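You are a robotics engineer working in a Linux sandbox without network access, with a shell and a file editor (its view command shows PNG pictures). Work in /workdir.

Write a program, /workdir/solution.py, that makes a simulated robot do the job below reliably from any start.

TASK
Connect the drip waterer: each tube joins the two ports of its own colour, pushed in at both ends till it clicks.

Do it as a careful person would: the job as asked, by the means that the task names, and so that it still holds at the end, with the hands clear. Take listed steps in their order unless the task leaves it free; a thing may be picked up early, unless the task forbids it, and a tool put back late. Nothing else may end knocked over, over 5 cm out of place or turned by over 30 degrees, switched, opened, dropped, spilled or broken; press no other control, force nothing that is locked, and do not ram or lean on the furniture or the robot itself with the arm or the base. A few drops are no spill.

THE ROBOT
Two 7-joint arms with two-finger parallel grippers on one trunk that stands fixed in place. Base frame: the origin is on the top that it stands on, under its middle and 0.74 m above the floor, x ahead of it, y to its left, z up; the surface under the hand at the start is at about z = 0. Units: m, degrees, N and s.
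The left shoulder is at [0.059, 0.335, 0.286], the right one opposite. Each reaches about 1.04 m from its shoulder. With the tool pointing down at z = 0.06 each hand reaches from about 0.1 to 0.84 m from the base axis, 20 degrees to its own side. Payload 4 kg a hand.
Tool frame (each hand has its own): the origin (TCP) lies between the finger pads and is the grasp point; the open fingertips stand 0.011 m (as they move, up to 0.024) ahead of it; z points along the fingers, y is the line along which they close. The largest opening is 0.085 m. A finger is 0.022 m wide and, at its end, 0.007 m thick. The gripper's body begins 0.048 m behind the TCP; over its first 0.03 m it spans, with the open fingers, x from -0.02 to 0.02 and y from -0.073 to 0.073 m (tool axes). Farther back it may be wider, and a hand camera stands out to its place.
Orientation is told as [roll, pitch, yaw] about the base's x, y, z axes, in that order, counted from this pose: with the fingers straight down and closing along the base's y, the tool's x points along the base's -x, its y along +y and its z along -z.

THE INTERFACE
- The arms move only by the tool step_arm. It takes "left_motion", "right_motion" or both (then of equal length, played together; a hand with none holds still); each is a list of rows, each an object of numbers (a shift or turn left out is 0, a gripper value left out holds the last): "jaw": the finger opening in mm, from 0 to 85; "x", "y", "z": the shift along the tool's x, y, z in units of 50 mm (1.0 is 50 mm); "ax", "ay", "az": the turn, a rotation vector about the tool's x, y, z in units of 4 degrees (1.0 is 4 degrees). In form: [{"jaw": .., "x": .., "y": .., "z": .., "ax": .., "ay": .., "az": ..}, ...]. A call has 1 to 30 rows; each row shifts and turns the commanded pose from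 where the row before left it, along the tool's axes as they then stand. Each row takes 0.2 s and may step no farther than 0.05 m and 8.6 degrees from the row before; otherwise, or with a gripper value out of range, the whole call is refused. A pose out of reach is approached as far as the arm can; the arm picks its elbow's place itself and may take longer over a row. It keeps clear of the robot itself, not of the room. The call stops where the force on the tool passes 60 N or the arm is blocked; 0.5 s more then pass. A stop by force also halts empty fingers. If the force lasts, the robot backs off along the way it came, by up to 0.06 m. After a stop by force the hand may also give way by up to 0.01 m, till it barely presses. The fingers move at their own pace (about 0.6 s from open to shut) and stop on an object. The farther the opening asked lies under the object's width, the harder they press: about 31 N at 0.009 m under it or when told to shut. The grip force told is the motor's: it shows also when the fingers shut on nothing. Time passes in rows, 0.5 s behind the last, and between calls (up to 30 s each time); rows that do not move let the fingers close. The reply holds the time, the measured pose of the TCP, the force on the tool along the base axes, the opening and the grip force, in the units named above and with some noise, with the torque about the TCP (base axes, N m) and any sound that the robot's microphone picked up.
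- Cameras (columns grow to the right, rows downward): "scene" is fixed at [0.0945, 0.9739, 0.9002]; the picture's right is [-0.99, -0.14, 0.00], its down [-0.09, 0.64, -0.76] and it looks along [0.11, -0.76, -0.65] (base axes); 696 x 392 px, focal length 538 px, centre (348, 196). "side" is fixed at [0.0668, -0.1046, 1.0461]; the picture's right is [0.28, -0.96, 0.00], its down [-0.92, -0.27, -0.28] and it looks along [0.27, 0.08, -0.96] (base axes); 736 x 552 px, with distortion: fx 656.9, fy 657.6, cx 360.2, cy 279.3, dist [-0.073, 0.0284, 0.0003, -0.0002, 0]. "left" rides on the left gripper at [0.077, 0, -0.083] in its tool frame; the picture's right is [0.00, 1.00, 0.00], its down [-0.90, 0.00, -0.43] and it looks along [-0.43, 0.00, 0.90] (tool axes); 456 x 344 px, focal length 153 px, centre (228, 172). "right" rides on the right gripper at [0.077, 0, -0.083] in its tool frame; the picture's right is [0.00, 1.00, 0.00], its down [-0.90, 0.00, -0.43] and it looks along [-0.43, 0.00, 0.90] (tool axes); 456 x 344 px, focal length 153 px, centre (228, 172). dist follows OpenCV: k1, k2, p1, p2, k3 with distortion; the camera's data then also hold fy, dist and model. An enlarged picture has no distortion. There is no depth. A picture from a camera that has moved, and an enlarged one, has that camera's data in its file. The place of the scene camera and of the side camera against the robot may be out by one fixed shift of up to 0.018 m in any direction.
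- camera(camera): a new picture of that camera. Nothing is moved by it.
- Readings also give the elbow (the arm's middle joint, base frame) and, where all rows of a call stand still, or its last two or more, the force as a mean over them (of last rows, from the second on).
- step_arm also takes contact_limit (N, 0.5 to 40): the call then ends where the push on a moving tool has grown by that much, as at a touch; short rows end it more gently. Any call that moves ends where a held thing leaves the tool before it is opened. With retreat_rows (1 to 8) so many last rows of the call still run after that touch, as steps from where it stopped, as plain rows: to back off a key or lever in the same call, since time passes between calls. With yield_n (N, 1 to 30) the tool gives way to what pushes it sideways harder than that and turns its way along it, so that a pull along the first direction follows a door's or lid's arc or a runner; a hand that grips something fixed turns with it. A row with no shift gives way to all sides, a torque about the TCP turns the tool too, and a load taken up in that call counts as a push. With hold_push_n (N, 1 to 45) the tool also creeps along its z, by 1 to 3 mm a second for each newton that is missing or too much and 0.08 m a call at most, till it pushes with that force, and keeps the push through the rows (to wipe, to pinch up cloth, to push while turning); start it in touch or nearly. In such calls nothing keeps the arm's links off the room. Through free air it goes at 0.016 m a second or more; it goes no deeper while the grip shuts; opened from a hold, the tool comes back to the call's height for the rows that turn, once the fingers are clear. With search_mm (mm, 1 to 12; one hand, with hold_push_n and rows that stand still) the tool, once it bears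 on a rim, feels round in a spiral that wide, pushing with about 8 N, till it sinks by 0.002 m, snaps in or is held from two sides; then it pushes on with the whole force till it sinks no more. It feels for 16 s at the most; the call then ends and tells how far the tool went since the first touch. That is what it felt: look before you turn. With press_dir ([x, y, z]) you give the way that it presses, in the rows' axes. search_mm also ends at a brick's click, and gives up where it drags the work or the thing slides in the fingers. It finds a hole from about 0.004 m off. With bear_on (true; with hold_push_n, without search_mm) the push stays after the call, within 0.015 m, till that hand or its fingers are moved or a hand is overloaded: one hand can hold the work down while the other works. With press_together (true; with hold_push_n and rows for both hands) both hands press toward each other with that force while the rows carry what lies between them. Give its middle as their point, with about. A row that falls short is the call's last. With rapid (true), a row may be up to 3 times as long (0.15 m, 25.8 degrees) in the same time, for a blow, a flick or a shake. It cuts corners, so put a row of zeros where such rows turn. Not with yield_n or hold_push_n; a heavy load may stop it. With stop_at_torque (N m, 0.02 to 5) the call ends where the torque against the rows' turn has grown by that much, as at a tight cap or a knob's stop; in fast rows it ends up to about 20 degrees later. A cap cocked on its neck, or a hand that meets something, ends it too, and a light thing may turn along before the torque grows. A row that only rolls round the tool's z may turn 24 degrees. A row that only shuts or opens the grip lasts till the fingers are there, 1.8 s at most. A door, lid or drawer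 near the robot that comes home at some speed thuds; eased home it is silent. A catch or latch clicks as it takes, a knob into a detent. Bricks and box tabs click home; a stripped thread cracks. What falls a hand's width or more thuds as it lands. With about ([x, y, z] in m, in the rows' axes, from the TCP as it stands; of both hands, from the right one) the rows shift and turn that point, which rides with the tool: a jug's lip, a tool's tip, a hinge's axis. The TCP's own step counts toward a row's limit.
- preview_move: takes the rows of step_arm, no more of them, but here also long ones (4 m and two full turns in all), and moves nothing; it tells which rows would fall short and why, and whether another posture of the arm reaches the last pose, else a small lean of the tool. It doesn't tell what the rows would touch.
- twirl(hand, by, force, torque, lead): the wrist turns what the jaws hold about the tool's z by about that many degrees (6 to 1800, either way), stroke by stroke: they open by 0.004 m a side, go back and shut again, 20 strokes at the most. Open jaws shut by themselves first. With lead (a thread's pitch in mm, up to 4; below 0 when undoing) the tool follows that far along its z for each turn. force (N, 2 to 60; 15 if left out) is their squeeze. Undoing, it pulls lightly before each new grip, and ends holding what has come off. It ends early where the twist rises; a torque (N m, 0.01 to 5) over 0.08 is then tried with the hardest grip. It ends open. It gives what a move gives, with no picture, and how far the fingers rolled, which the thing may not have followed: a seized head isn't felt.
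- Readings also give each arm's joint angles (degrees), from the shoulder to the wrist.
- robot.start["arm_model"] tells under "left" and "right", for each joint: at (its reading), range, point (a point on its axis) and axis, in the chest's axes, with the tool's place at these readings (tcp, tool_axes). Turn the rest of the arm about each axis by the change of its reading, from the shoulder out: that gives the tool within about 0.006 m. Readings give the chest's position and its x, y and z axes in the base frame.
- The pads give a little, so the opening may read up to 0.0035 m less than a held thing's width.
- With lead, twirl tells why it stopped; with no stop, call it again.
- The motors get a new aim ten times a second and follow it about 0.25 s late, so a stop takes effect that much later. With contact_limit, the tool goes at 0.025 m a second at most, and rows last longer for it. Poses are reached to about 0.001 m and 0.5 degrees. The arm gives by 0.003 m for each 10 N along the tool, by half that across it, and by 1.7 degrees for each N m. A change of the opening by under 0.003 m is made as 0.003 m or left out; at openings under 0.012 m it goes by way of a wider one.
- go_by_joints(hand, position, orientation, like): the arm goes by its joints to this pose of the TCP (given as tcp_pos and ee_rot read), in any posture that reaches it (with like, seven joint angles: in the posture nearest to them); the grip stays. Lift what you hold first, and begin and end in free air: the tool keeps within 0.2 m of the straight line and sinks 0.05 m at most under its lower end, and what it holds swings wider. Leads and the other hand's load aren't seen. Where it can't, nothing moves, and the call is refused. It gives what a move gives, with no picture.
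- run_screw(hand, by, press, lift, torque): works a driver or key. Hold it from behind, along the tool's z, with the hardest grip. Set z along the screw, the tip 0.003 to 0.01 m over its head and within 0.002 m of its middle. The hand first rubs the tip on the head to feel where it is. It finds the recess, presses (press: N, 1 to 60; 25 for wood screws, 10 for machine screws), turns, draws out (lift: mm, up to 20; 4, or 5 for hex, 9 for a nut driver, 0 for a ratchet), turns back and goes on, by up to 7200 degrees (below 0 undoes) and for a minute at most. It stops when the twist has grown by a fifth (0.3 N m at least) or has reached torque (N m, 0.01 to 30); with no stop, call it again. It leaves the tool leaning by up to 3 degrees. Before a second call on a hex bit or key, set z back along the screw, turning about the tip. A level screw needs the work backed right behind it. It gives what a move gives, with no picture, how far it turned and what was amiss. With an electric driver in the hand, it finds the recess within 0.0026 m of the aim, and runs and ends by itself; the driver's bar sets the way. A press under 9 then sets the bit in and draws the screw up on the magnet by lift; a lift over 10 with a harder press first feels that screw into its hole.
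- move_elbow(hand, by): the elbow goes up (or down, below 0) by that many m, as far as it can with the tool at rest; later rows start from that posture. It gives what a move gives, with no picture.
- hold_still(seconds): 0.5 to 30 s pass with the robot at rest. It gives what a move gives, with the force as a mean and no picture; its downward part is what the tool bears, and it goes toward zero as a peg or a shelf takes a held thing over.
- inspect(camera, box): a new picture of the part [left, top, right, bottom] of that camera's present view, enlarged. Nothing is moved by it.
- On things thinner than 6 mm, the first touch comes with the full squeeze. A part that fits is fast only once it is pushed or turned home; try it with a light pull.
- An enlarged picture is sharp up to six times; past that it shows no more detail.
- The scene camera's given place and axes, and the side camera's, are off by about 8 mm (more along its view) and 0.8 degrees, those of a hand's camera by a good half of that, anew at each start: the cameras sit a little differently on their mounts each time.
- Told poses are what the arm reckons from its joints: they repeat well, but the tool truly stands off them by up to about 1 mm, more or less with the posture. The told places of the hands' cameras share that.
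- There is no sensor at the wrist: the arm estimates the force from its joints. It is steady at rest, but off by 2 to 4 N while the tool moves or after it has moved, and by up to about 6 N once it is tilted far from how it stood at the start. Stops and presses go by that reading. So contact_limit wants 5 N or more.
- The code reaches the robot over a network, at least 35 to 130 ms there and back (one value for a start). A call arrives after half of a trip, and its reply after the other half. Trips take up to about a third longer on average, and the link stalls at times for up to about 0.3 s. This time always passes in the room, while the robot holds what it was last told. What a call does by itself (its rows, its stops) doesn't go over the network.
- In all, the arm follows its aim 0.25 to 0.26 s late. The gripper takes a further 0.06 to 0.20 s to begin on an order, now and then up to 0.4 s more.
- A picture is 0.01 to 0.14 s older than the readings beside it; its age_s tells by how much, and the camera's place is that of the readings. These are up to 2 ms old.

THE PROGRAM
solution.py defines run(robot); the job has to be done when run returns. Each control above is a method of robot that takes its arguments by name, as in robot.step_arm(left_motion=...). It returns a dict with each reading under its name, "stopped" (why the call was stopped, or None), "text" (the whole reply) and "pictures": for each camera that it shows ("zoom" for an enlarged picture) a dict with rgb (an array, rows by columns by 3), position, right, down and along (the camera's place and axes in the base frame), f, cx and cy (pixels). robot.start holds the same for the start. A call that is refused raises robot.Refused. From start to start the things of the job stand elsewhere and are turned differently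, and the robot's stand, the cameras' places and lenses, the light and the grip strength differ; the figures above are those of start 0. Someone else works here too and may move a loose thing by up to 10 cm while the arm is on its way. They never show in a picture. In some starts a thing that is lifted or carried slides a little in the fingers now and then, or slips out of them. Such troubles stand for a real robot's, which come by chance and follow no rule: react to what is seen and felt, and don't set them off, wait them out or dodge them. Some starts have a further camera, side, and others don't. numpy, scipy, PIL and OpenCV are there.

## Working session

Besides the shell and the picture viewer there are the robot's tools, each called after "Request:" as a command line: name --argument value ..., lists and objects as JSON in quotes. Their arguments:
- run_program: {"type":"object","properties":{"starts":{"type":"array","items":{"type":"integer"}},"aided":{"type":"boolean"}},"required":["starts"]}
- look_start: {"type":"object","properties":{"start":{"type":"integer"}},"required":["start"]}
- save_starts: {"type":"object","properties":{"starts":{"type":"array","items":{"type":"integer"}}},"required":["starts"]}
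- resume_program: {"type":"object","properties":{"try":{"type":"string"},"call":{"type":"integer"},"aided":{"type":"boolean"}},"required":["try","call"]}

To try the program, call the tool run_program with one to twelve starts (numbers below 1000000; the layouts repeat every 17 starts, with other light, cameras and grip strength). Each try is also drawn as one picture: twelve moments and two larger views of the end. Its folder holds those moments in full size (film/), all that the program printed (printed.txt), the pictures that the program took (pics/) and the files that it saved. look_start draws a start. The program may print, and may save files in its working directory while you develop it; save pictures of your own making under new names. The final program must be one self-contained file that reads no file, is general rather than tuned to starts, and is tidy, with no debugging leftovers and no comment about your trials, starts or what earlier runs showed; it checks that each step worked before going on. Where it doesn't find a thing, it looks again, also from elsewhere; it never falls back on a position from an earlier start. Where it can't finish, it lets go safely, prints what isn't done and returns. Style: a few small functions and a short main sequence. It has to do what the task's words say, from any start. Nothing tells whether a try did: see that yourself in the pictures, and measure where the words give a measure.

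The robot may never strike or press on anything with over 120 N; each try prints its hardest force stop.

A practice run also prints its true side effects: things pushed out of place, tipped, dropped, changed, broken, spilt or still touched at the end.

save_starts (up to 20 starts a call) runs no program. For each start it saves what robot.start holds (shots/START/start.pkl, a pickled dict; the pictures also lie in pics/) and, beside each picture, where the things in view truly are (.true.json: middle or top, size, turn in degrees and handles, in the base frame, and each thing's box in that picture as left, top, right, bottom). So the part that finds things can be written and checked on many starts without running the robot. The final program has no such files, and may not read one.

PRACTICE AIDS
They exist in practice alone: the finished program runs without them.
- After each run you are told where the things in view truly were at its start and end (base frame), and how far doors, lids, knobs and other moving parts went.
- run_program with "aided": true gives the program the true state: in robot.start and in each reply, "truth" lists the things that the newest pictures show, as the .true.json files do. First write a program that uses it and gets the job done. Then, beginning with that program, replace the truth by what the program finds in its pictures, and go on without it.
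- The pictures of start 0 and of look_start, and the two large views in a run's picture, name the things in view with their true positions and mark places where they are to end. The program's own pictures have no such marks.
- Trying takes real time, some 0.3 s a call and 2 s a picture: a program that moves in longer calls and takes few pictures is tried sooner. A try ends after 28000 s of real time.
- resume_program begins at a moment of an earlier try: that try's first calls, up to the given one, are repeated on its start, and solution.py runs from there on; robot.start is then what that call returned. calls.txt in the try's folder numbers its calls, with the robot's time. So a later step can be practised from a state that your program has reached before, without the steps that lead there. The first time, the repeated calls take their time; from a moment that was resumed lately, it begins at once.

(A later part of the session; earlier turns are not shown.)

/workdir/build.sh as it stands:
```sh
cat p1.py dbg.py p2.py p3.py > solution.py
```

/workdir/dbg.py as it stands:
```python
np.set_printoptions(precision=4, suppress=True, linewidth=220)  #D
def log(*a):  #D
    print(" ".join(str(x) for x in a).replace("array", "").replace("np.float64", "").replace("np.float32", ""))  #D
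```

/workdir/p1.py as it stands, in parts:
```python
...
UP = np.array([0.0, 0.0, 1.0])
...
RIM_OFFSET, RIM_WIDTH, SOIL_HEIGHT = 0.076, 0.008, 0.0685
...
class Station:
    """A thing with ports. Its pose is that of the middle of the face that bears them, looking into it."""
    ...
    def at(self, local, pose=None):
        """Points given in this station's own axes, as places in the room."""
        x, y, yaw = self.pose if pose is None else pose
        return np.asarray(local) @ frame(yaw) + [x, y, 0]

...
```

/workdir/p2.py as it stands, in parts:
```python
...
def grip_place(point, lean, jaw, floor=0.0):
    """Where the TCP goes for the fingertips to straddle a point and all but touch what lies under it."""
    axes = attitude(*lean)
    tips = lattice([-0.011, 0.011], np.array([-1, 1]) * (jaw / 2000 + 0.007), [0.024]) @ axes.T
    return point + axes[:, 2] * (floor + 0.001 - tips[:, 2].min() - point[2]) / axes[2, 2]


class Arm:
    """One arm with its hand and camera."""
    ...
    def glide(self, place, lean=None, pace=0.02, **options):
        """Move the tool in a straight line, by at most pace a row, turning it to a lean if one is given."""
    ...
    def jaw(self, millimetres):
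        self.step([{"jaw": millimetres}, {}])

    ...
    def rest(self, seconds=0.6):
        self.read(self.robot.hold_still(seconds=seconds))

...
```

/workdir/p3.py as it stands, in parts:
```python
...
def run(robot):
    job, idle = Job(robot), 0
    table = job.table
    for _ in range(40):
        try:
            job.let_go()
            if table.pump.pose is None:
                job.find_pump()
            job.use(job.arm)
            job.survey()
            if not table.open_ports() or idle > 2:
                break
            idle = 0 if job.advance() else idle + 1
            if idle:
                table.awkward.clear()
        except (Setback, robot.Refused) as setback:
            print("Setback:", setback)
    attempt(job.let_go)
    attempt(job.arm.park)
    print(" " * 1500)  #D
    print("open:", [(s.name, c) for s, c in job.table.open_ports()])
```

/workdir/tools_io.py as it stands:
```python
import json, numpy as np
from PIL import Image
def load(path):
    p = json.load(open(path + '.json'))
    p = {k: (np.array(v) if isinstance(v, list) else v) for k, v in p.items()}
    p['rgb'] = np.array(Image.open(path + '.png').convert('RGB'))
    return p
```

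Request:
run_program --starts '[33,19,24,20,21,22]'

```text
start 33: the program ran to its end; ended at 803 s after 602 calls; force stops 0; side effects: none; picture: runs/013_start33/film.png
truly, at the start (base frame, m): red tube middle [0.241, 0.073, 0.003]; red coupler middle [0.268, 0.351, 0.007], turned -8.0 degrees; red coupler middle [0.194, -0.202, 0.007], turned -8.0 degrees; blue tube middle [0.239, -0.018, 0.006]; blue coupler middle [0.213, 0.23, 0.007], turned 110.0 degrees; blue coupler middle [0.272, -0.264, 0.007], turned 4.0 degrees; green tube middle [0.369, -0.248, 0.004]; green coupler middle [0.333, -0.067, 0.007], turned 10.0 degrees; green coupler middle [0.405, -0.429, 0.007], turned 10.0 degrees; yellow tube middle [0.439, -0.145, 0.004]; yellow coupler middle [0.451, 0.009, 0.007], turned -6.0 degrees; yellow coupler middle [0.426, -0.299, 0.007], turned -6.0 degrees; white tube middle [0.241, 0.11, 0.006]; white coupler middle [0.309, 0.236, 0.007], turned 131.0 degrees; white coupler middle [0.177, -0.018, 0.007], turned -23.0 degrees; water canister middle [0.555, 0.14, 0.083], turned -94.0 degrees
truly, at the end (base frame, m): red tube middle [0.422, 0.16, 0.019]; red coupler middle [0.557, 0.369, 0.036], turned -93.0 degrees; red coupler middle [0.469, -0.055, 0.036], turned -122.0 degrees; blue tube middle [0.416, 0.141, 0.015]; blue coupler middle [0.566, 0.29, 0.036], turned -81.0 degrees; blue coupler middle [0.469, -0.015, 0.036], turned 33.0 degrees; green tube middle [0.462, -0.212, 0.023]; green coupler middle [0.469, -0.095, 0.036], turned -40.0 degrees; green coupler middle [0.599, -0.268, 0.036], turned -70.0 degrees; yellow tube middle [0.455, -0.202, 0.028]; yellow coupler middle [0.469, -0.135, 0.036], turned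 91.0 degrees; yellow coupler middle [0.571, -0.193, 0.036], turned 148.0 degrees; white tube middle [0.379, 0.078, 0.024]; white coupler middle [0.43, 0.149, 0.036], turned 92.0 degrees; white coupler middle [0.469, 0.025, 0.036], turned 90.0 degrees
.75 0.5 ] 0.9 1.0
   pushed [ 1.8 -0.2  0.7] [-3.1  0.  -1. ] snap : it sank and bears again, or is held from [-20.  45. -42. 118.  90.  34.  85.]
   pulled 0.2 3.1
connect white [0.3967 0.2502] to canister left [ 77.  28. -15.]
   close [ 0.6763 -0.0426] -0.3 0.94
   grip 0.0156 [ 0.4 -0.1  0.3] [-1.2 -0.3 -1.1]
   hold [ 0.1 -0.7  0.5 13.6  0.7] 0.78
   hold [-0.4  0.1 -0.3 13.4 -0.3] 0.66
   socket [0.   0.25 0.25] 0.93 1.0
   pushed [ 2.4 -0.7 -0.1] [-3.5  0.8 -1.1] snap : it sank and bears again, or is held from [ 44.  40. -14. 122.  71.  46.  72.]
   pulled 0.1 3.0
connect green [ 0.3364 -0.0807] to pump left [112.  16.   0.]
   close [0.319  1.6999] -3.0 0.93
   grip 0.0148 [-0.1  0.4 -0.3] [-0.3 -0.7 -1.2]
   hold [-0.1 -0.7  0.  -0.6  0.5] 0.85
   hold [-1.1  0.3 -0.2 -1.  -0.5] 0.83
   socket [-0.    0.25 -1.  ] 0.87 1.0
   pushed [ 1.9 -0.4  0.6] [-1.8  0.1 -1. ] snap : it sank and bears again, or is held from [ 43.  49. -17.  85.  36.  45. 102.]
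   pulled 0.1 3.1
                                                                                                                                                                                                                                                                                                                                                                                                                                                                                                                                                                                                                                                                                                                                                                                                                                                                                                                                                                                                                                                                                                                                                                                                                                                                                                                                                                                                                                                                                                                                                            
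open: []

start 19: the program ran to its end; ended at 973 s after 735 calls; force stops 0; side effects: none; picture: runs/013_start19/film.png
truly, at the start (base frame, m): red tube middle [0.286, 0.124, 0.003]; red coupler middle [0.341, 0.398, 0.007], turned -13.0 degrees; red coupler middle [0.231, -0.15, 0.007], turned -13.0 degrees; blue tube middle [0.414, -0.04, 0.003]; blue coupler middle [0.418, 0.209, 0.007], turned -3.0 degrees; blue coupler middle [0.409, -0.29, 0.007], turned -3.0 degrees; green tube middle [0.443, -0.046, 0.004]; green coupler middle [0.43, 0.138, 0.007], turned 3.0 degrees; green coupler middle [0.457, -0.23, 0.007], turned 3.0 degrees; yellow tube middle [0.378, -0.216, 0.004]; yellow coupler middle [0.375, -0.061, 0.007], turned 0.0 degrees; yellow coupler middle [0.382, -0.37, 0.007], turned 0.0 degrees; white tube middle [0.383, 0.171, 0.004]; white coupler middle [0.379, 0.315, 0.007], turned 0.0 degrees; white coupler middle [0.386, 0.027, 0.007], turned 0.0 degrees; silver dragon planter middle [0.629, -0.247, 0.077], turned -103.0 degrees
truly, at the end (base frame, m): red tube middle [0.365, 0.146, 0.018]; red coupler middle [0.461, 0.355, 0.036], turned -57.0 degrees; red coupler middle [0.469, -0.055, 0.036], turned -74.0 degrees; blue tube middle [0.358, 0.128, 0.014]; blue coupler middle [0.465, 0.275, 0.036], turned -85.0 degrees; blue coupler middle [0.469, -0.015, 0.036], turned -126.0 degrees; green tube middle [0.445, -0.032, 0.022]; green coupler middle [0.469, -0.095, 0.036], turned -81.0 degrees; green coupler middle [0.463, -0.124, 0.009], turned 1.0 degrees; yellow tube middle [0.434, -0.199, 0.022]; yellow coupler middle [0.469, -0.135, 0.036], turned -65.0 degrees; yellow coupler middle [0.545, -0.227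, 0.035], turned 39.0 degrees; white tube middle [0.405, 0.091, 0.027]; white coupler middle [0.482, 0.158, 0.036], turned -93.0 degrees; white coupler middle [0.469, 0.025, 0.036], turned -77.0 degrees; black velvet planter middle [0.539, 0.319, 0.077], turned -87.0 degrees
0.3  0.1 -0.5] [-1.1  2.1  1.1]
   hold [ 0.3 -0.3  0.3  9.2 -0.5] 0.7
   hold [-0.4 -0.5 -0.7  9.5 -0.2] 0.71
   socket [0.   0.25 0.25] 0.87 1.0
   pushed [ 1.7 -1.5  1. ] [-3.7  1.  -0.8] snap : it sank and bears again, or is held from [ 41.  50. -18.  82.  32.  48. 106.]
   pulled 0.3 1.6
   SEEN OPEN left planter ['blue'] {'blue', 'red'}
   weak survey ['right planter'] [('green', ([ 0.4624, -0.1226]), -109, (0.52)), ('green', ([ 0.4623, -0.1162]), 39, (0.53))]
   weak survey ['right planter'] [('green', ([ 0.4625, -0.1225]), -109, (0.52)), ('green', ([ 0.4625, -0.1163]), 39, (0.54))]
   SEEN OPEN left planter ['red', 'blue'] {'blue', 'red'}
   weak survey ['right planter'] [('green', ([ 0.4661, -0.1227]), -19, (0.51)), ('green', ([ 0.4627, -0.1161]), 41, (0.54))]
   SEEN OPEN left planter ['red', 'blue'] {'blue', 'red'}
   weak survey ['right planter'] [('green', ([ 0.4619, -0.123 ]), -109, (0.51)), ('green', ([ 0.4627, -0.1165]), 40, (0.53))]
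                                                                                                                                                                                                                                                                                                                                                                                                                                                                                                                                                                                                                                                                                                                                                                                                                                                                                                                                                                                                                                                                                                                                                                                                                                                                                                                                                                                                                                                                                                                                                            
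open: [('right planter', 'green')]

start 24: the program crashed; ended at 634 s after 434 calls; force stops 0; side effects: none; picture: runs/013_start24/film.png
truly, at the start (base frame, m): red tube middle [0.19, 0.05, 0.003]; red coupler middle [0.142, 0.326, 0.007], turned 8.0 degrees; red coupler middle [0.238, -0.225, 0.007], turned 8.0 degrees; blue tube middle [0.366, 0.148, 0.003]; blue coupler middle [0.424, 0.391, 0.007], turned -15.0 degrees; blue coupler middle [0.308, -0.095, 0.007], turned -16.0 degrees; green tube middle [0.425, -0.081, 0.004]; green coupler middle [0.418, 0.103, 0.007], turned 1.0 degrees; green coupler middle [0.433, -0.265, 0.007], turned 1.0 degrees; yellow tube middle [0.387, -0.214, 0.004]; yellow coupler middle [0.386, -0.059, 0.007], turned -1.0 degrees; yellow coupler middle [0.388, -0.368, 0.007], turned -1.0 degrees; white tube middle [0.309, 0.151, 0.004]; white coupler middle [0.313, 0.296, 0.007], turned -3.0 degrees; white coupler middle [0.305, 0.007, 0.007], turned -3.0 degrees; water canister middle [0.57, 0.152, 0.083], turned -88.0 degrees
truly, at the end (base frame, m): red tube middle [0.19, 0.05, 0.003]; red coupler middle [0.142, 0.326, 0.007], turned 8.0 degrees; red coupler middle [0.238, -0.225, 0.007], turned 8.0 degrees; blue tube middle [0.372, 0.117, 0.017]; blue coupler middle [0.496, 0.272, 0.036], turned 99.0 degrees; blue coupler middle [0.469, -0.015, 0.036], turned -66.0 degrees; green tube middle [0.447, -0.082, 0.028]; green coupler middle [0.47, -0.052, 0.018], turned 3.0 degrees; green coupler middle [0.536, -0.211, 0.036], turned 56.0 degrees; yellow tube middle [0.377, -0.226, 0.014]; yellow coupler middle [0.469, -0.135, 0.036], turned -44.0 degrees; yellow coupler middle [0.385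, -0.365, 0.007], turned 19.0 degrees; white tube middle [0.395, 0.058, 0.031]; white coupler middle [0.445, 0.147, 0.036], turned -86.0 degrees; white coupler middle [0.469, 0.024, 0.036], turned 93.0 degrees; silver dragon planter middle [0.622, -0.218, 0.077], turned -122.0 degrees
0
   pushed [1.1 0.6 0.4] [-3.5  0.4 -1. ] snap ): it sank and bears again, or is held fro [ 24.  45. -32. 103.  56.  41.  90.]
   pulled 0.1 2.1
   no plan for yellow [ 0.3849 -0.365 ] -66 right planter right
connect green [ 0.4323 -0.264 ] to right planter right [-89.  22.   8.]
   close [-0.7548  0.7495] 1.3 0.92
   grip 0.0153 [ 0.1 -0.8  0.7] [ 0.5  0.4 -0.2]
   hold [-0.1 -0.1 -0.9 -5.5  0.6] 0.72
   hold [-0.1  0.7  0.6 -3.4 -0.4] 0.73
   socket [ 0.   -1.25 -1.25] 0.84 1.0
   pushed [3.6 0.1 0.2] [-1.5  1.8 -1.6] snap ): it sank and bears again, or is held fro [-14.  42. -36. 129. 132.  25.   6.]
   pulled 0.1 0.9
     fly right [  0.5105  -0.215    0.21   -33.314   22.613   24.    ] strain 1.28 [-15.  15. -37. 124.  50.  17.  78.]
   weak survey ['left planter', 'pump'] [('yellow', ([ 0.4403, -0.1461]), 25, (0.62)), ('yellow', ([ 0.44  , -0.1462]), 25, (0.62))]
   no plan for yellow [ 0.3849 -0.3645] -66 right planter right
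connect green [0.4105 0.11  ] to pump left [ 86.  28. -15.]
   close [ 0.5604 -0.177 ] 0.8 0.95
   grip 0.0153 [ 0.2 -0.5 -0. ] [-1.4  1.2  0.5]
   hold [-0.4  0.2 -0.2 13.5  0.1] 0.74
   hold [ 0.1 -0.2 -0.  13.1 -0.1] 0.76
   socket [0. 0. 0.] 0.87 1.0
     > stopped in row 3 (left hand): the held thing left the tool; the commanded pose is now the measured one None [ 0.4421 -0.0953  0.0611] [0.  0.3 1.7] 615.6
   pushed [-9.6 -0.5  0.5] [0.  0.3 1.7] None : the held thing left the tool; the comman [ 51.  46. -15.  98.  62.  40.  70.]
Traceback (most recent call last):
  File "solution.py", line 1073, in run
    idle = 0 if job.advance() else idle + 1
                ~~~~~~~~~~~^^
  File "solution.py", line 1043, in advance
    self.connect(arm, end, station, lean)
    ~~~~~~~~~~~~^^^^^^^^^^^^^^^^^^^^^^^^^
  File "solution.py", line 1002, in connect
    self.plug(arm, hold, station, end.colour)
    ~~~~~~~~~^^^^^^^^^^^^^^^^^^^^^^^^^^^^^^^^
  File "solution.py", line 970, in plug
    log("   pushed", np.round(frame(lean[0]) @ (arm.place - seat) * 1000, 1), arm.force, reply.get("heard"), reply["stopped"][28:70], arm.joints.round())  #D
                                                                                                             ~~~~~~~~~~~~~~~~^^^^^^^
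TypeError: 'NoneType' object is not subscriptable

start 20: the program crashed; ended at 428 s after 297 calls; force stops 0; side effects: dw velvet is still touched; picture: runs/013_start20/film.png
truly, at the start (base frame, m): red tube middle [0.218, 0.072, 0.003]; red coupler middle [0.229, 0.352, 0.007], turned -4.0 degrees; red coupler middle [0.207, -0.207, 0.007], turned -4.0 degrees; blue tube middle [0.287, 0.074, 0.003]; blue coupler middle [0.287, 0.324, 0.007], turned -2.0 degrees; blue coupler middle [0.287, -0.175, 0.007], turned -2.0 degrees; green tube middle [0.326, -0.155, 0.004]; green coupler middle [0.319, 0.029, 0.007], turned 8.0 degrees; green coupler middle [0.337, -0.339, 0.007], turned 3.0 degrees; yellow tube middle [0.342, -0.202, 0.006]; yellow coupler middle [0.297, -0.055, 0.008], turned 98.0 degrees; yellow coupler middle [0.381, -0.351, 0.007], turned 11.0 degrees; white tube middle [0.342, 0.243, 0.004]; white coupler middle [0.32, 0.386, 0.007], turned 8.0 degrees; white coupler middle [0.364, 0.1, 0.007], turned 7.0 degrees; silver dragon planter middle [0.547, -0.295, 0.077], turned -101.0 degrees
truly, at the end (base frame, m): red tube middle [0.218, 0.072, 0.003]; red coupler middle [0.229, 0.352, 0.007], turned -4.0 degrees; red coupler middle [0.207, -0.207, 0.007], turned -4.0 degrees; blue tube middle [0.397, 0.113, 0.011]; blue coupler middle [0.554, 0.242, 0.007], turned 105.0 degrees; blue coupler middle [0.469, -0.015, 0.036], turned -127.0 degrees; green tube middle [0.326, -0.155, 0.004]; green coupler middle [0.319, 0.029, 0.007], turned 1.0 degrees; green coupler middle [0.337, -0.339, 0.007], turned 2.0 degrees; yellow tube middle [0.395, -0.193, 0.026]; yellow coupler middle [0.469, -0.135, 0.036], turned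 -37.0 degrees; yellow coupler middle [0.48, -0.241, 0.036], turned -107.0 degrees; white tube middle [0.404, 0.076, 0.029]; white coupler middle [0.489, 0.133, 0.036], turned -33.0 degrees; white coupler middle [0.469, 0.025, 0.036], turned 106.0 degrees; black velvet planter middle [0.621, 0.318, 0.077], turned -70.0 degrees
 38. -32. 123.  77.  39.  74.]
   pulled 0.1 5.2
   no plan for yellow [ 0.2937 -0.0437] 97 pump left
connect blue [ 0.287  -0.1744] to pump right [-90.  16.   0.]
   close [-0.5689  1.3689] -0.2 0.96
   grip 0.0148 [ 0.6 -0.7 -0.2] [-0.2 -1.8 -0.3]
   hold [-0.  -0.6 -0.8 -1.   0.3] 0.84
   hold [ 0.2  0.6  0.9  0.5 -0.2] 0.82
   socket [0.   0.   0.25] 0.96 1.0
   pushed [0.8 0.2 1. ] [-0.7 -3.4  0.1] snap ): it sank and bears again, or is held fro [ 24.  45. -32. 102.  54.  41.  91.]
   pulled 0.1 4.5
connect yellow [ 0.2935 -0.0446] to pump left [99. 16.  0.]
   close [-0.5573  0.5832] -1.0 0.95
   grip 0.0148 [ 0.4 -0.  -0.2] [-0.9  0.3 -1.7]
   hold [-0.1 -0.5  0.5 -0.9  0.3] 0.89
   hold [ 0.   0.6 -0.7  0.2  0.1] 0.84
   socket [ 0.    0.25 -0.5 ] 0.99 1.0
   pushed [ 1.5 -1.   1. ] [-1.3  0.8 -2.5] snap : it sank and bears again, or is held from [ 46.  52. -17.  76.  33.  50. 103.]
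   pulled 0.1 4.3
connect blue [0.287  0.3248] to left planter left [81. 28. 15.]
   close [ 0.1462 -0.3896] 0.7 0.95
   grip 0.0151 [ 0.2 -0.2 -0.1] [-1.5 -1.  -1.2]
   hold [ -0.1  -0.1   0.6 -13.6   0.3] 0.8
   hold [  0.1   0.3  -0.6 -14.1  -0.2] 0.81
   socket [-0.   -1.25 -0.5 ] 0.86 1.0
     > stopped in row 3 (left hand): the held thing left the tool; the commanded pose is now the measured one None [0.5334 0.2584 0.0587] [-1.5  1.1  1.4] 410.1
   pushed [-5.8  0.3  0.4] [-1.5  1.1  1.4] None : the held thing left the tool; the comman [-36.  56. -57. 134. 136.  42.  30.]
Traceback (most recent call last):
  File "solution.py", line 1073, in run
    idle = 0 if job.advance() else idle + 1
                ~~~~~~~~~~~^^
  File "solution.py", line 1043, in advance
    self.connect(arm, end, station, lean)
    ~~~~~~~~~~~~^^^^^^^^^^^^^^^^^^^^^^^^^
  File "solution.py", line 1002, in connect
    self.plug(arm, hold, station, end.colour)
    ~~~~~~~~~^^^^^^^^^^^^^^^^^^^^^^^^^^^^^^^^
  File "solution.py", line 970, in plug
    log("   pushed", np.round(frame(lean[0]) @ (arm.place - seat) * 1000, 1), arm.force, reply.get("heard"), reply["stopped"][28:70], arm.joints.round())  #D
                                                                                                             ~~~~~~~~~~~~~~~~^^^^^^^
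TypeError: 'NoneType' object is not subscriptable

start 21: the program ran to its end; ended at 790 s after 601 calls; force stops 0; side effects: none; picture: runs/013_start21/film.png
truly, at the start (base frame, m): red tube middle [0.235, -0.008, 0.003]; red coupler middle [0.217, 0.271, 0.007], turned 2.0 degrees; red coupler middle [0.252, -0.287, 0.007], turned 1.0 degrees; blue tube middle [0.395, 0.083, 0.006]; blue coupler middle [0.329, 0.317, 0.008], turned 117.0 degrees; blue coupler middle [0.447, -0.157, 0.008], turned 112.0 degrees; green tube middle [0.347, -0.22, 0.004]; green coupler middle [0.305, -0.041, 0.007], turned 12.0 degrees; green coupler middle [0.39, -0.4, 0.007], turned 12.0 degrees; yellow tube middle [0.412, -0.128, 0.004]; yellow coupler middle [0.417, 0.026, 0.007], turned 1.0 degrees; yellow coupler middle [0.408, -0.282, 0.007], turned -1.0 degrees; white tube middle [0.366, 0.241, 0.004]; white coupler middle [0.385, 0.383, 0.007], turned 0.0 degrees; white coupler middle [0.335, 0.101, 0.007], turned -9.0 degrees; water canister middle [0.554, 0.139, 0.083], turned -95.0 degrees
truly, at the end (base frame, m): red tube middle [0.336, 0.132, 0.019]; red coupler middle [0.409, 0.351, 0.036], turned -75.0 degrees; red coupler middle [0.469, -0.055, 0.036], turned 104.0 degrees; blue tube middle [0.339, 0.114, 0.015]; blue coupler middle [0.431, 0.274, 0.036], turned 105.0 degrees; blue coupler middle [0.469, -0.015, 0.036], turned -87.0 degrees; green tube middle [0.392, -0.217, 0.024]; green coupler middle [0.469, -0.095, 0.036], turned -27.0 degrees; green coupler middle [0.468, -0.333, 0.036], turned -93.0 degrees; yellow tube middle [0.391, -0.203, 0.023]; yellow coupler middle [0.469, -0.135, 0.037], turned -42.0 degrees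; yellow coupler middle [0.468, -0.253, 0.036], turned -90.0 degrees; white tube middle [0.378, 0.077, 0.028]; white coupler middle [0.429, 0.15, 0.036], turned 84.0 degrees; white coupler middle [0.469, 0.025, 0.036], turned 92.0 degrees; silver dragon planter middle [0.544, -0.293, 0.077], turned -90.0 degrees
8 -0.2] snap : it sank and bears again, or is held from [ 10.  36. -16. 126.  58.  43.  91.]
   pulled 0.2 7.0
   weak survey ['pump'] [('yellow', ([ 0.408 , -0.0264]), 70, (0.55)), ('yellow', ([ 0.4123, -0.0138]), 70, (0.71)), ('yellow', ([ 0.4124, -0.0138]), 70, (0.71)), ('yellow', ([ 0.4112, -0.0187]), 66, (0.63))]
   no plan for yellow [ 0.4123 -0.0138] 70 pump left
   no plan for yellow [ 0.4123 -0.0138] 70 pump right
shift yellow [ 0.4123 -0.0138] 70 left [ 0.3997 -0.0569] [75. 10.  0.] 0.003
   grip 0.0043 [0.1 0.4 0.5] [ 0.4 -0.9  2. ]
   rest at [ 0.34 -0.06] 70 0.1
connect yellow [ 0.33   -0.0565] to pump left [70. 16.  0.]
   close [-0.3686 -0.9855] 1.1 0.97
   grip 0.0148 [-0.5  0.3 -0.1] [0.9 1.  0.7]
   hold [-0.5 -0.1 -0.3  0.6  0.1] 0.86
   hold [-0.1 -0.1  0.1  0.5  0.1] 0.83
   socket [-0.    0.5  -0.25] 0.99 1.0
   pushed [ 0.9 -0.5  0.6] [-0.4  0.2  0.6] snap : it sank and bears again, or is held from [ 46.  52. -17.  77.  34.  50. 102.]
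   pulled 0.1 4.6
                                                                                                                                                                                                                                                                                                                                                                                                                                                                                                                                                                                                                                                                                                                                                                                                                                                                                                                                                                                                                                                                                                                                                                                                                                                                                                                                                                                                                                                                                                                                                            
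open: []

start 22: the program ran to its end; ended at 784 s after 618 calls; force stops 0; side effects: none; picture: runs/013_start22/film.png
truly, at the start (base frame, m): red tube middle [0.205, -0.037, 0.003]; red coupler middle [0.195, 0.243, 0.007], turned 0.0 degrees; red coupler middle [0.215, -0.316, 0.007], turned 0.0 degrees; blue tube middle [0.296, -0.095, 0.003]; blue coupler middle [0.317, 0.154, 0.007], turned -7.0 degrees; blue coupler middle [0.275, -0.344, 0.007], turned -7.0 degrees; green tube middle [0.418, -0.192, 0.004]; green coupler middle [0.428, -0.007, 0.007], turned -4.0 degrees; green coupler middle [0.41, -0.376, 0.007], turned -4.0 degrees; yellow tube middle [0.344, -0.208, 0.004]; yellow coupler middle [0.359, -0.055, 0.007], turned -7.0 degrees; yellow coupler middle [0.328, -0.362, 0.007], turned -7.0 degrees; white tube middle [0.404, 0.254, 0.004]; white coupler middle [0.372, 0.395, 0.007], turned 11.0 degrees; white coupler middle [0.434, 0.113, 0.007], turned 11.0 degrees; water canister middle [0.61, 0.143, 0.083], turned -91.0 degrees
truly, at the end (base frame, m): red tube middle [0.345, 0.145, 0.018]; red coupler middle [0.419, 0.352, 0.036], turned 90.0 degrees; red coupler middle [0.469, -0.055, 0.036], turned 97.0 degrees; blue tube middle [0.334, 0.121, 0.014]; blue coupler middle [0.414, 0.272, 0.036], turned -91.0 degrees; blue coupler middle [0.469, -0.015, 0.036], turned 70.0 degrees; green tube middle [0.377, -0.197, 0.018]; green coupler middle [0.469, -0.095, 0.036], turned -40.0 degrees; green coupler middle [0.453, -0.306, 0.036], turned -104.0 degrees; yellow tube middle [0.39, -0.184, 0.025]; yellow coupler middle [0.469, -0.135, 0.036], turned -77.0 degrees; yellow coupler middle [0.473, -0.229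, 0.036], turned -103.0 degrees; white tube middle [0.404, 0.082, 0.027]; white coupler middle [0.485, 0.146, 0.036], turned -35.0 degrees; white coupler middle [0.469, 0.025, 0.036], turned -86.0 degrees
ank and bears again, or is held from [-39.  38. -48. 128.  61.  31. 128.]
   pulled 0.2 4.6
     fly left [ 0.4073  0.3533  0.21   -3.5127 10.4602  0.    ] strain 1.20 [-63.  17. -70. 120.  23.  46. 164.]
   weak survey ['pump'] [('green', ([ 0.4326, -0.0131]), 61, (0.65)), ('green', ([ 0.4325, -0.0127]), 60, (0.66))]
   no plan for green [ 0.4325 -0.0127] 60 pump left
   no plan for green [ 0.4325 -0.0127] 60 pump right
shift green [ 0.4325 -0.0127] 60 left [ 0.4081 -0.0619] [65. 10.  0.] 0.003
   grip 0.0048 [-0.1 -0.  -0.5] [ 0.5 -0.5  3. ]
   rest at [ 0.34 -0.04] 60 0.11
connect green [ 0.3307 -0.0357] to pump left [65. 16.  0.]
   close [-1.9632 -1.3676] -0.5 0.9
   grip 0.0148 [-0.3  0.   0.4] [1.5 0.7 2.8]
   hold [-0.5 -0.   0.6  0.8  0.4] 0.83
   hold [-0.   0.4  0.3 -0.1  0.1] 0.81
   socket [-0.    0.75 -0.5 ] 0.88 1.0
   pushed [ 1.6 -0.3  0.3] [-1.4  0.6  1.8] snap : it sank and bears again, or is held from [ 43.  49. -18.  85.  36.  46. 101.]
   pulled 0.1 3.8
                                                                                                                                                                                                                                                                                                                                                                                                                                                                                                                                                                                                                                                                                                                                                                                                                                                                                                                                                                                                                                                                                                                                                                                                                                                     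                                                                                                                                                                                                                                                                                                       
open: []
```

```bash
cd /workdir && sed -i 's/" " \* 1500/" " * 3100/' p3.py; cat > lg.sh <<'E'
# compact log of a run: lg.sh <dir> [all]
if [ -z "$2" ]; then grep -v '^ *$' runs/$1/printed.txt | grep -v '^   \(close\|grip\|hold\|socket\|pulled\|mount\)' | grep -v 'pushed.*snap' | cut -c1-230; else grep -v '^ *$' runs/$1/printed.txt | cut -c1-200; fi
E
for r in 013_start19 013_start24; do echo == $r; sh lg.sh $r | grep -v '^  File\|^    [a-z~ ]'; done
```

```text
== 013_start19
   canister at [ 0.4919  0.1573 -6.6906] was None 
   left planter at [0.4733 0.3156 3.0458] was None 
   right planter at [  0.5657  -0.2323 -13.1299] was None 
   nudge options [(-13, (0.48)), (-9, (0.54)), (-5, (0.62)), (-1, (0.63)), (3, (0.64)), (7, (0.7)), (11, (0.75))]
   nudge from [  0.5657  -0.2323 -13.1299] to [  0.5447  -0.2686 -13.1299] [-193.    0.    0.]
   down [-0.6219  0.1588  6.3   ] [-4.5  1.1  0.1]
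Setback: the fingers met something on their way down
   nudge options [(-13, (0.48)), (-9, (0.54)), (-5, (0.62)), (-1, (0.65)), (3, (0.64)), (7, (0.7)), (11, (0.75))]
   nudge from [  0.5657  -0.2323 -13.1299] to [  0.5447  -0.2686 -13.1299] [-193.    0.    0.]
   down [-1.3219 -0.1412  3.6   ] [-1.5 -0.4 -1.3]
Setback: the fingers met something on their way down
   nudge options [(-13, (0.48)), (-9, (0.54)), (-5, (0.62)), (-1, (0.65)), (3, (0.64)), (7, (0.7)), (11, (0.75))]
   nudge from [  0.5657  -0.2323 -13.1299] to [  0.5447  -0.2686 -13.1299] [-193.    0.    0.]
   slid [ 5.4781 11.1319  0.8   ] [ 7.6 12.6  0. ] 0.0093
   slid [0.7781 1.5319 1.6   ] [ 8.6 16.7 -0.4] 0.0087
   right planter at [  0.5459  -0.2675 -12.2768] was [  0.5657  -0.2323 -13.1299] 
connect white [0.3857 0.0281] to pump right [-90.  16.   0.]
connect white [0.3619 0.2357] to canister left [78. 28.  0.]
connect yellow [ 0.3752 -0.0624] to pump left [91. 16.  0.]
connect yellow [ 0.3782 -0.3662] to right planter right [-70.  22.  -8.]
   SEEN OPEN right planter ['yellow', 'green'] {'yellow'}
   right planter at [ 0.5405 -0.2664 -4.2263] was [  0.5459  -0.2675 -12.2768] 
connect blue [ 0.4089 -0.2885] to pump right [-91.  16.   0.]
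connect blue [0.4313 0.2258] to left planter left [35. 22.  0.]
   no plan for green [0.4298 0.1369] 92 pump left
connect green [ 0.4565 -0.2267] to right planter right [-86.  16.  15.]
Setback: the fingers shut to 0.0 mm
   SEEN OPEN left planter ['red', 'blue'] {'blue'}
   weak survey ['left planter', 'right planter', 'pump'] [('green', ([ 0.4619, -0.2267]), -91, (0.62)), ('green', ([ 0.461 , -0.2226]), -87, (0.66)), ('green', ([ 0.4618, -0.2261]), -88, (0.6))]
   no plan for green [ 0.461  -0.2226] -87 right planter right
   no plan for green [0.4295 0.1369] 95 pump left
connect red [ 0.231  -0.1496] to pump right [-102.   28.    0.]
   weak survey ['left planter', 'right planter', 'pump'] [('green', ([ 0.4616, -0.2273]), -91, (0.63)), ('green', ([ 0.4617, -0.2277]), -88, (0.68)), ('green', ([ 0.4618, -0.2262]), -87, (0.61))]
connect red [0.338  0.3869] to left planter left [77. 16.  8.]
   SEEN OPEN right planter ['yellow', 'green'] {'yellow'}
   SEEN OPEN left planter ['red', 'blue'] {'blue', 'red'}
   weak survey ['right planter', 'pump'] [('green', ([ 0.4619, -0.228 ]), -90, (0.66)), ('green', ([ 0.4617, -0.2231]), -88, (0.69)), ('green', ([ 0.4616, -0.2267]), -88, (0.65))]
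   no plan for green [0.43   0.1367] 96 pump left
   no plan for green [ 0.4617 -0.2231] -88 right planter right
   no plan for green [0.43   0.1367] 96 pump right
   no plan for green [ 0.4617 -0.2231] -88 right planter left
shift green [ 0.4617 -0.2231] -88 left [ 0.4606 -0.1881] [272. -10.   0.] 0.003
Setback: the left arm found no way: it found no way there; nothing moved
   SEEN OPEN left planter ['blue'] {'blue', 'red'}
   weak survey ['right planter', 'pump'] [('green', ([ 0.462 , -0.2275]), -89, (0.67)), ('green', ([ 0.4616, -0.2282]), -89, (0.69)), ('green', ([ 0.4616, -0.2271]), -88, (0.63))]
connect green [0.43   0.1362] to pump left [ 95.  16. -15.]
   SEEN OPEN left planter ['blue'] {'blue', 'red'}
   weak survey ['right planter'] [('green', ([ 0.4624, -0.1226]), -109, (0.52)), ('green', ([ 0.4623, -0.1162]), 39, (0.53))]
   weak survey ['right planter'] [('green', ([ 0.4625, -0.1225]), -109, (0.52)), ('green', ([ 0.4625, -0.1163]), 39, (0.54))]
   SEEN OPEN left planter ['red', 'blue'] {'blue', 'red'}
   weak survey ['right planter'] [('green', ([ 0.4661, -0.1227]), -19, (0.51)), ('green', ([ 0.4627, -0.1161]), 41, (0.54))]
   SEEN OPEN left planter ['red', 'blue'] {'blue', 'red'}
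   weak survey ['right planter'] [('green', ([ 0.4619, -0.123 ]), -109, (0.51)), ('green', ([ 0.4627, -0.1165]), 40, (0.53))]
open: [('right planter', 'green')]
== 013_start24
   canister at [0.4563 0.148  2.6498] was None 
   left planter at [ 0.4991  0.3133 11.4103] was None 
   right planter at [  0.5687  -0.1832 -33.314 ] was None 
   nudge options [(-33, (inf)), (-29, (inf)), (-25, (inf)), (-21, (inf)), (-17, (1.81)), (-13, (1.29)), (-9, (1.07))]
   nudge from [  0.5687  -0.1832 -33.314 ] to [ 0.5589 -0.2504 -9.314 ] [-213.    0.    0.]
   down [-0.8468  1.5267  7.4   ] [-1.   3.4  0.1]
Setback: the fingers met something on their way down
   nudge options [(-33, (inf)), (-29, (inf)), (-25, (inf)), (-21, (inf)), (-17, (1.82)), (-13, (1.29)), (-9, (1.07))]
   nudge from [  0.5687  -0.1832 -33.314 ] to [ 0.5589 -0.2504 -9.314 ] [-213.    0.    0.]
   down [-0.0468  0.9267  9.2   ] [ 0.5  2.3 -1.7]
Setback: the fingers met something on their way down
   nudge options [(-33, (inf)), (-29, (inf)), (-25, (inf)), (-21, (inf)), (-17, (1.82)), (-13, (1.29)), (-9, (1.07))]
   nudge from [  0.5687  -0.1832 -33.314 ] to [ 0.5589 -0.2504 -9.314 ] [-213.    0.    0.]
   down [ 0.1532 -0.0733  9.6   ] [ 1.6  2.5 -2. ]
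Setback: the fingers met something on their way down
connect white [0.3048 0.0079] to pump right [-92.  28.   0.]
connect white [0.3127 0.2264] to canister left [99. 28.  0.]
connect yellow [ 0.3876 -0.0604] to pump left [91. 16.  0.]
   no plan for yellow [ 0.3871 -0.3654] -67 right planter right
connect blue [0.4247 0.3891] to left planter left [76. 22.  0.]
   no plan for yellow [ 0.387  -0.3656] -67 right planter right
connect blue [ 0.3055 -0.1292] to pump right [-88.  16.   0.]
   no plan for yellow [ 0.3849 -0.365 ] -66 right planter right
connect green [ 0.4323 -0.264 ] to right planter right [-89.  22.   8.]
   weak survey ['left planter', 'pump'] [('yellow', ([ 0.4403, -0.1461]), 25, (0.62)), ('yellow', ([ 0.44  , -0.1462]), 25, (0.62))]
   no plan for yellow [ 0.3849 -0.3645] -66 right planter right
connect green [0.4105 0.11  ] to pump left [ 86.  28. -15.]
   pushed [-9.6 -0.5  0.5] [0.  0.3 1.7] None : the held thing left the tool; the comman [ 51.  46. -15.  98.  62.  40.  70.]
Traceback (most recent call last):
TypeError: 'NoneType' object is not subscriptable
```

View /workdir/runs/013_start19/film.png

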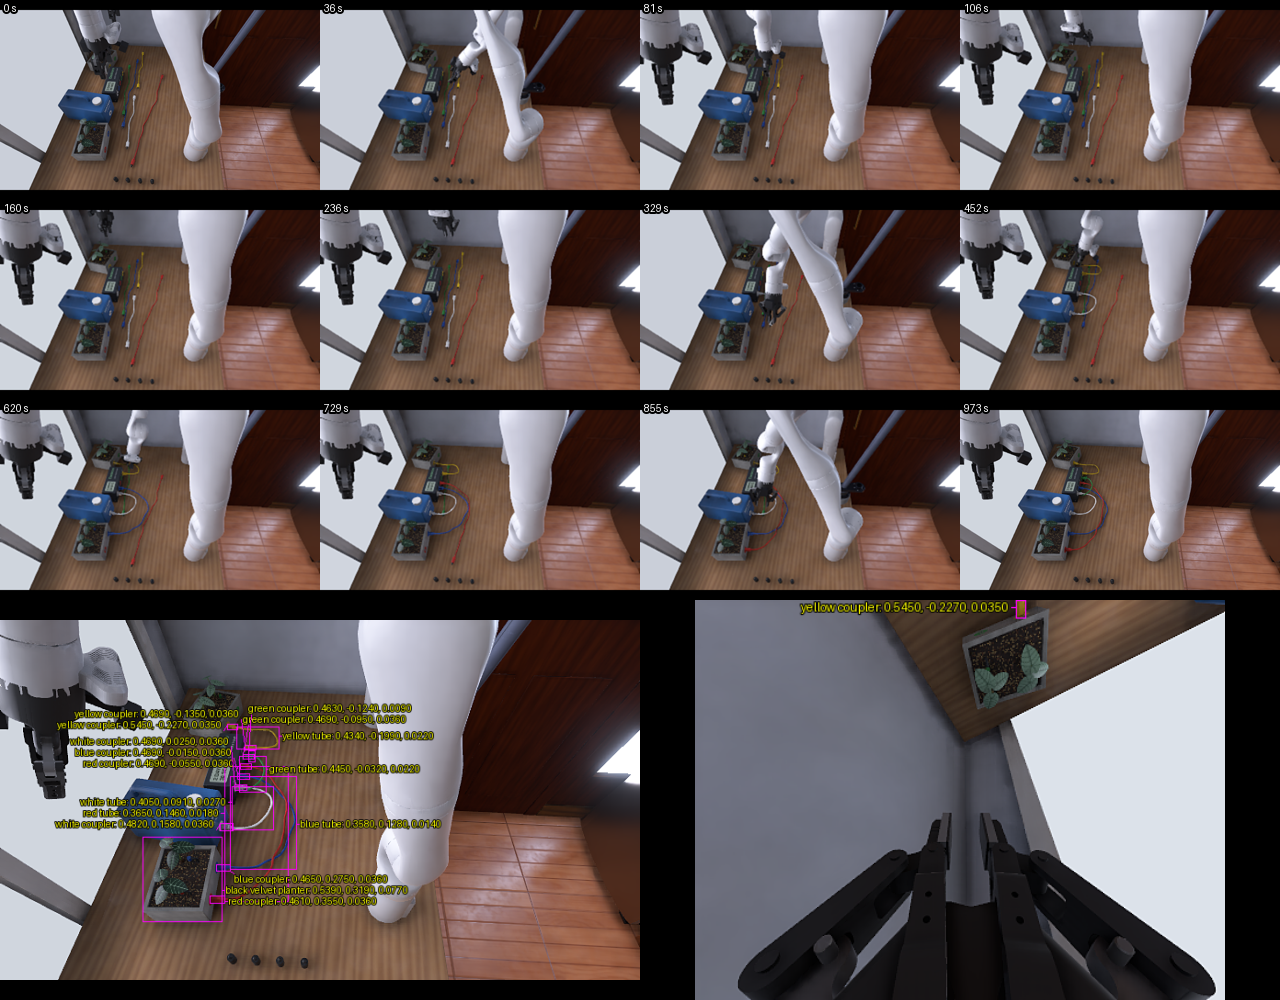

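```bash
cd /workdir && sed -n 40,62p runs/013_start24/calls.txt | tr '\n' ';'; cat p1.py dbg.py p2.py > solution.py; cat >> solution.py <<'E'

def run(robot):
    a = Arm(robot, "right")
    print(a.place, a.joints, a.opening)
    a.lean = np.array([-213.3, 0, 0.])
    pl = Station("p", {}, []); pl.pose = np.array([0.5687, -0.1832, -33.314])
    place = grip_place(pl.at([0.025, -RIM_OFFSET, SOIL_HEIGHT]), a.lean, 24, SOIL_HEIGHT)
    print(place)
    a.jaw(24)
    r = a.glide(place + 0.02 * UP, a.lean); print(r["text"][:900])
    a.rest(0.5); print(a.place - place, a.force)
    r = a.glide(place, a.lean, pace=0.004, contact_limit=8); print(r["text"][:900])
    a.rest(0.5); print(a.place - place, a.force, a.joints)
    robot.camera(camera="right"); robot.inspect(camera="side", box=[400, 0, 700, 225]); robot.camera(camera="scene")
    r = a.glide(place, a.lean, pace=0.004, contact_limit=8)
    a.rest(0.5); print(a.place - place, a.force, a.joints)
E
```

```text
40 42.4 s inspect;41 52.1 s go_by_joints;42 54.0 s go_by_joints;43 55.9 s go_by_joints;44 57.6 s go_by_joints;45 59.3 s go_by_joints;46 61.4 s go_by_joints;47 62.9 s step_arm;48 63.0 s inspect;49 64.5 s step_arm;50 66.0 s go_by_joints;51 67.3 s hold_still;52 67.4 s inspect;53 69.7 s go_by_joints;54 71.0 s hold_still;55 71.1 s inspect;56 74.9 s go_by_joints;57 76.2 s hold_still;58 76.3 s inspect;59 79.1 s go_by_joints;60 80.4 s hold_still;61 80.5 s inspect;62 85.8 s go_by_joints;
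```

```bash
cd /workdir && sed -n 63,84p runs/013_start24/calls.txt | tr '\n' ';'
```

```text
63 87.2 s hold_still;64 87.2 s inspect;65 90.0 s go_by_joints;66 92.7 s go_by_joints;67 96.1 s go_by_joints;68 98.4 s go_by_joints;69 100.7 s go_by_joints;70 103.1 s go_by_joints;71 105.8 s go_by_joints;72 107.3 s step_arm;73 108.5 s go_by_joints;74 109.7 s hold_still;75 111.0 s step_arm;76 112.3 s step_arm;77 113.3 s hold_still;78 115.0 s step_arm;79 116.0 s hold_still;80 117.6 s step_arm;81 118.5 s step_arm;82 119.8 s step_arm;83 121.0 s go_by_joints;84 123.6 s go_by_joints;
```

Request:
resume_program --try "013_start24" --call 74

```text
start 24: the program ran to its end; ended at 119 s after 10 calls; force stops 0; side effects: dw dragon is still touched; picture: runs/014_start24/film.png
truly, at the start (base frame, m): red tube middle [0.19, 0.05, 0.003]; red coupler middle [0.142, 0.326, 0.007], turned 8.0 degrees; red coupler middle [0.238, -0.225, 0.007], turned 8.0 degrees; blue tube middle [0.366, 0.148, 0.003]; blue coupler middle [0.424, 0.391, 0.007], turned -15.0 degrees; blue coupler middle [0.308, -0.095, 0.007], turned -16.0 degrees; green tube middle [0.425, -0.081, 0.004]; green coupler middle [0.418, 0.103, 0.007], turned 1.0 degrees; green coupler middle [0.433, -0.265, 0.007], turned 1.0 degrees; yellow tube middle [0.387, -0.214, 0.004]; yellow coupler middle [0.386, -0.059, 0.007], turned -1.0 degrees; yellow coupler middle [0.388, -0.368, 0.007], turned -1.0 degrees; white tube middle [0.309, 0.151, 0.004]; white coupler middle [0.313, 0.296, 0.007], turned -3.0 degrees; white coupler middle [0.305, 0.007, 0.007], turned -3.0 degrees; water canister middle [0.57, 0.152, 0.083], turned -88.0 degrees
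truly, at the end (base frame, m): red tube middle [0.19, 0.05, 0.003]; red coupler middle [0.142, 0.326, 0.007], turned 8.0 degrees; red coupler middle [0.238, -0.225, 0.007], turned 8.0 degrees; blue tube middle [0.366, 0.148, 0.003]; blue coupler middle [0.424, 0.391, 0.007], turned -15.0 degrees; blue coupler middle [0.308, -0.095, 0.007], turned -16.0 degrees; green tube middle [0.425, -0.081, 0.004]; green coupler middle [0.418, 0.103, 0.007], turned 1.0 degrees; green coupler middle [0.433, -0.265, 0.007], turned 1.0 degrees; yellow tube middle [0.387, -0.214, 0.004]; yellow coupler middle [0.386, -0.059, 0.007], turned -1.0 degrees; yellow coupler middle [0.388, -0.368, 0.007], turned -1.0 degrees; white tube middle [0.309, 0.151, 0.004]; white coupler middle [0.313, 0.296, 0.007], turned -3.0 degrees; white coupler middle [0.305, 0.007, 0.007], turned -3.0 degrees; silver dragon planter middle [0.622, -0.217, 0.077], turned -122.0 degrees
[ 0.5483 -0.2603  0.1587] [ -1.4  34.1 -14.7  89.4   9.5  57.8 -49.2] 0.0405
[ 0.5479 -0.2604  0.0935]
time: 112.3
left_tcp_pos: [0.5604, 0.3598, 0.4801]
left_ee_rot: [-0.2, -25.0, 30.0]
left_force: [-2.1, 0.2, 0.8]
left_torque: [0.02, -0.18, -0.06]
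left_opening: 0.0853
left_grasp_force: 0.0
left_joint angles: [-16.0, 12.9, -28.9, 66.9, 22.4, 82.5, 139.6]
left_elbow: [0.146, 0.361, 0.6972]
right_tcp_pos: [0.5471, -0.2606, 0.1131]
right_ee_rot: [0.1, 0.4, 146.8]
right_force: [0.1, 1.0, -0.6]
right_torque: [-0.21, -0.06, 0.15]
right_opening: 0.0237
right_grasp_force: 0.0
right_joint angles: [-0.2, 37.4, -13.2, 93.2, 10.9, 50.5, -50.5]
right_elbow: [0.3141, -0.3359, 0.621]
right joints allow a turn about the tool's z of: [180.0, -270.0]
chest position: [0.0002, 0.0001, 0.2858]
chest axes: [[1.0, 0.0, 0.0], [0.0, 1.0, 0.0], [0.0, 0.0, 1.0]]
[-0.0007 -0.0002  0.0201] [ 0.1  1.  -0.6]
     > stopped in row 6 (right hand): the force on the tool changed by as much as was asked; the commanded pose now lies on the row's line, as far along as the tool got None [ 0.5466 -0.2586  0.0999] [-1.4  3.6 -0.4] 115.2
time: 115.2
left_tcp_pos: [0.5604, 0.3599, 0.4801]
left_ee_rot: [-0.2, -24.9, 30.0]
left_force: [-2.1, 0.2, 0.8]
left_torque: [0.02, -0.18, -0.06]
left_opening: 0.0853
left_grasp_force: 0.1
left_joint angles: [-16.0, 12.9, -28.9, 66.9, 22.4, 82.5, 139.6]
left_elbow: [0.146, 0.361, 0.6972]
right_tcp_pos: [0.5466, -0.2586, 0.0999]
right_ee_rot: [0.0, -0.3, 147.0]
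right_force: [-1.4, 3.6, -0.4]
right_torque: [-0.33, 0.07, 0.23]
right_opening: 0.0237
right_grasp_force: 0.4
right_joint angles: [-0.2, 38.8, -13.2, 93.4, 10.6, 49.2, -50.1]
right_elbow: [0.3219, -0.337, 0.6148]
right joints allow a turn about the tool's z of: [180.0, -270.0]
chest position: [0.0002, 0.0001, 0.2858]
chest axes: [[1.0, 0.0, 0.0], [0.0, 1.0, 0.0], [0.0, 0.0, 1.0]]
stopped in row 6 (right hand): the force on the tool changed by as much as was asked; the commanded pose now lies on the row's line, as far along as the 
[-0.0013  0.0017  0.0064] [-2.1  5.5  0. ] [ -0.2  38.8 -13.1  93.5  10.6  49.2 -50.2]
     > stopped in row 2 (right hand): the force on the tool changed by as much as was asked; the commanded pose now lies on the row's line, as far along as the tool got None [ 0.5467 -0.2588  0.1003] [-1.3  2.8 -0.4] 117.6
[-0.0012  0.0016  0.0068] [-2.2  3.  -0.8] [ -0.2  38.7 -13.   93.6  10.5  49.1 -50.2]
```

```bash
cd /workdir && ls runs/014_start24/pics | head; python - <<'E'
import cv2,glob,numpy as np
fs=sorted(glob.glob('runs/014_start24/pics/*.png'))[-3:]
L=[cv2.imread(f) for f in fs]; L=[cv2.resize(i,None,fx=400/i.shape[0],fy=400/i.shape[0]) for i in L]
cv2.imwrite('tmp/a.png',np.hstack(L)); print(fs)
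E
```

```text
099_right.json
099_right.png
100_zoom.json
100_zoom.png
101_scene.json
101_scene.png
['runs/014_start24/pics/099_right.png', 'runs/014_start24/pics/100_zoom.png', 'runs/014_start24/pics/101_scene.png']
```

View /workdir/tmp/a.png

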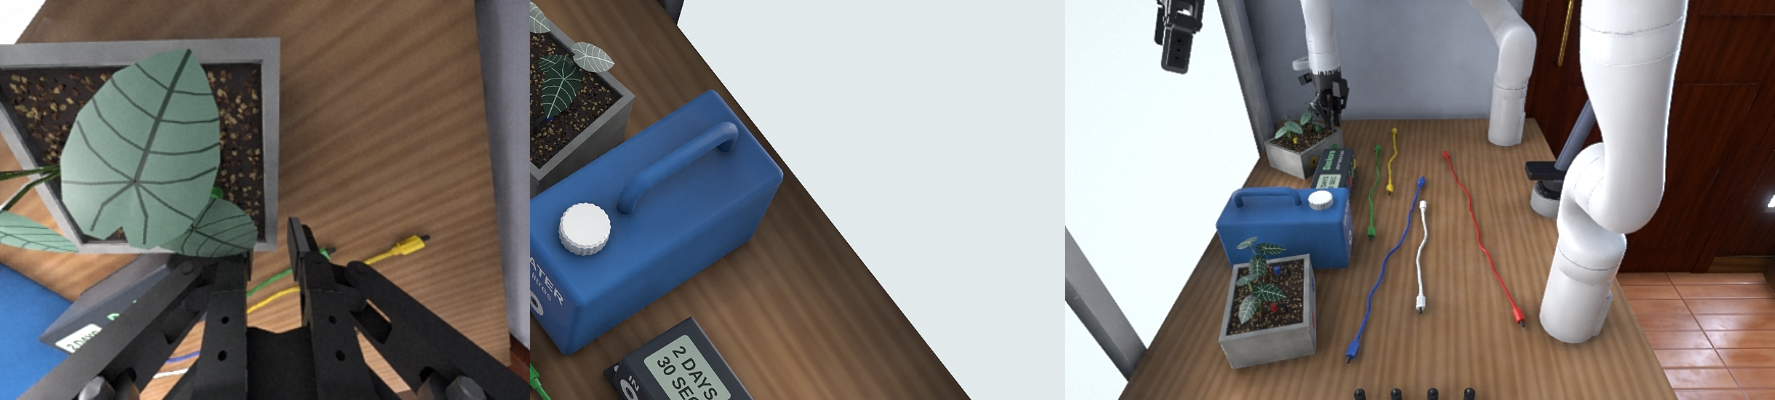

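```bash
cd /workdir && sh build.sh && cat tools_run.py && python tools_run.py runs/013_start19 2 2>&1 | tail -3
```

```text
import sys,re,glob,json
exec(open('/workdir/solution.py').read())
from tools_io import load
def tiles(run):
    F=[f[:-5] for f in sorted(glob.glob(run+'/pics/*_zoom.json'),key=lambda f:int(f.split('/')[-1].split('_')[0]))]
    J=[json.load(open(f+'.json')) for f in F]
    K=[f for f,j in zip(F,J) if j['position'][2]>0.4]
    return [K[i:i+6] for i in range(0,len(K),6)]
def mounts(run):
    return [np.array(m.split()[:6],float) for m in re.findall(r'mount \[(.*?)\]',open(run+'/printed.txt').read())]
def pano(run,k,hand=0):
    whole, f, centre = np.zeros((688, 1368, 3), np.uint8), 459.0, np.array([684.0, 516.0])
    for n in tiles(run)[k]:
        tile=load(n); scale=f/tile['f']; shift = centre - 0.5 - scale * (np.array([tile["cx"], tile["cy"]]) - 0.5)
        cv2.warpAffine(tile["rgb"], np.c_[np.eye(2) * scale, shift], whole.shape[1::-1], whole, borderMode=cv2.BORDER_TRANSPARENT)
    M=mounts(run)
    return View({**tile, "rgb": whole, "f": f, "cx": centre[0], "cy": centre[1]}, M[min(hand,len(M)-1)] if M else np.zeros(6))
def top(view,res=0.0015,z=0.005):
    g=lattice(np.arange(0.68,0.08,-res),np.arange(0.48,-0.48,-res),[z]); n=len(np.arange(0.68,0.08,-res))
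    return view.sample(view.rgb,g).reshape(n,-1,3).astype(np.uint8)
if __name__=='__main__':
    run=sys.argv[1]; T=tiles(run); ks=[int(k) for k in sys.argv[3:]] or range(len(T)); cols=int(sys.argv[2]); L=[]
    for k in ks:
        im=top(pano(run,k),0.96*cols/1280).copy(); im=(255*(im/255)**0.75).astype(np.uint8); cv2.putText(im,f"{k%len(T)}:{T[k][0].split('/')[-1][:-5]}",(3,16),0,0.5,(255,255,0),1); L.append(im)
    while len(L)%cols: L.append(L[0]*0)
    cv2.imwrite('/workdir/tmp/a.png',np.vstack([np.hstack(L[i:i+cols]) for i in range(0,len(L),cols)])[...,::-1])
```

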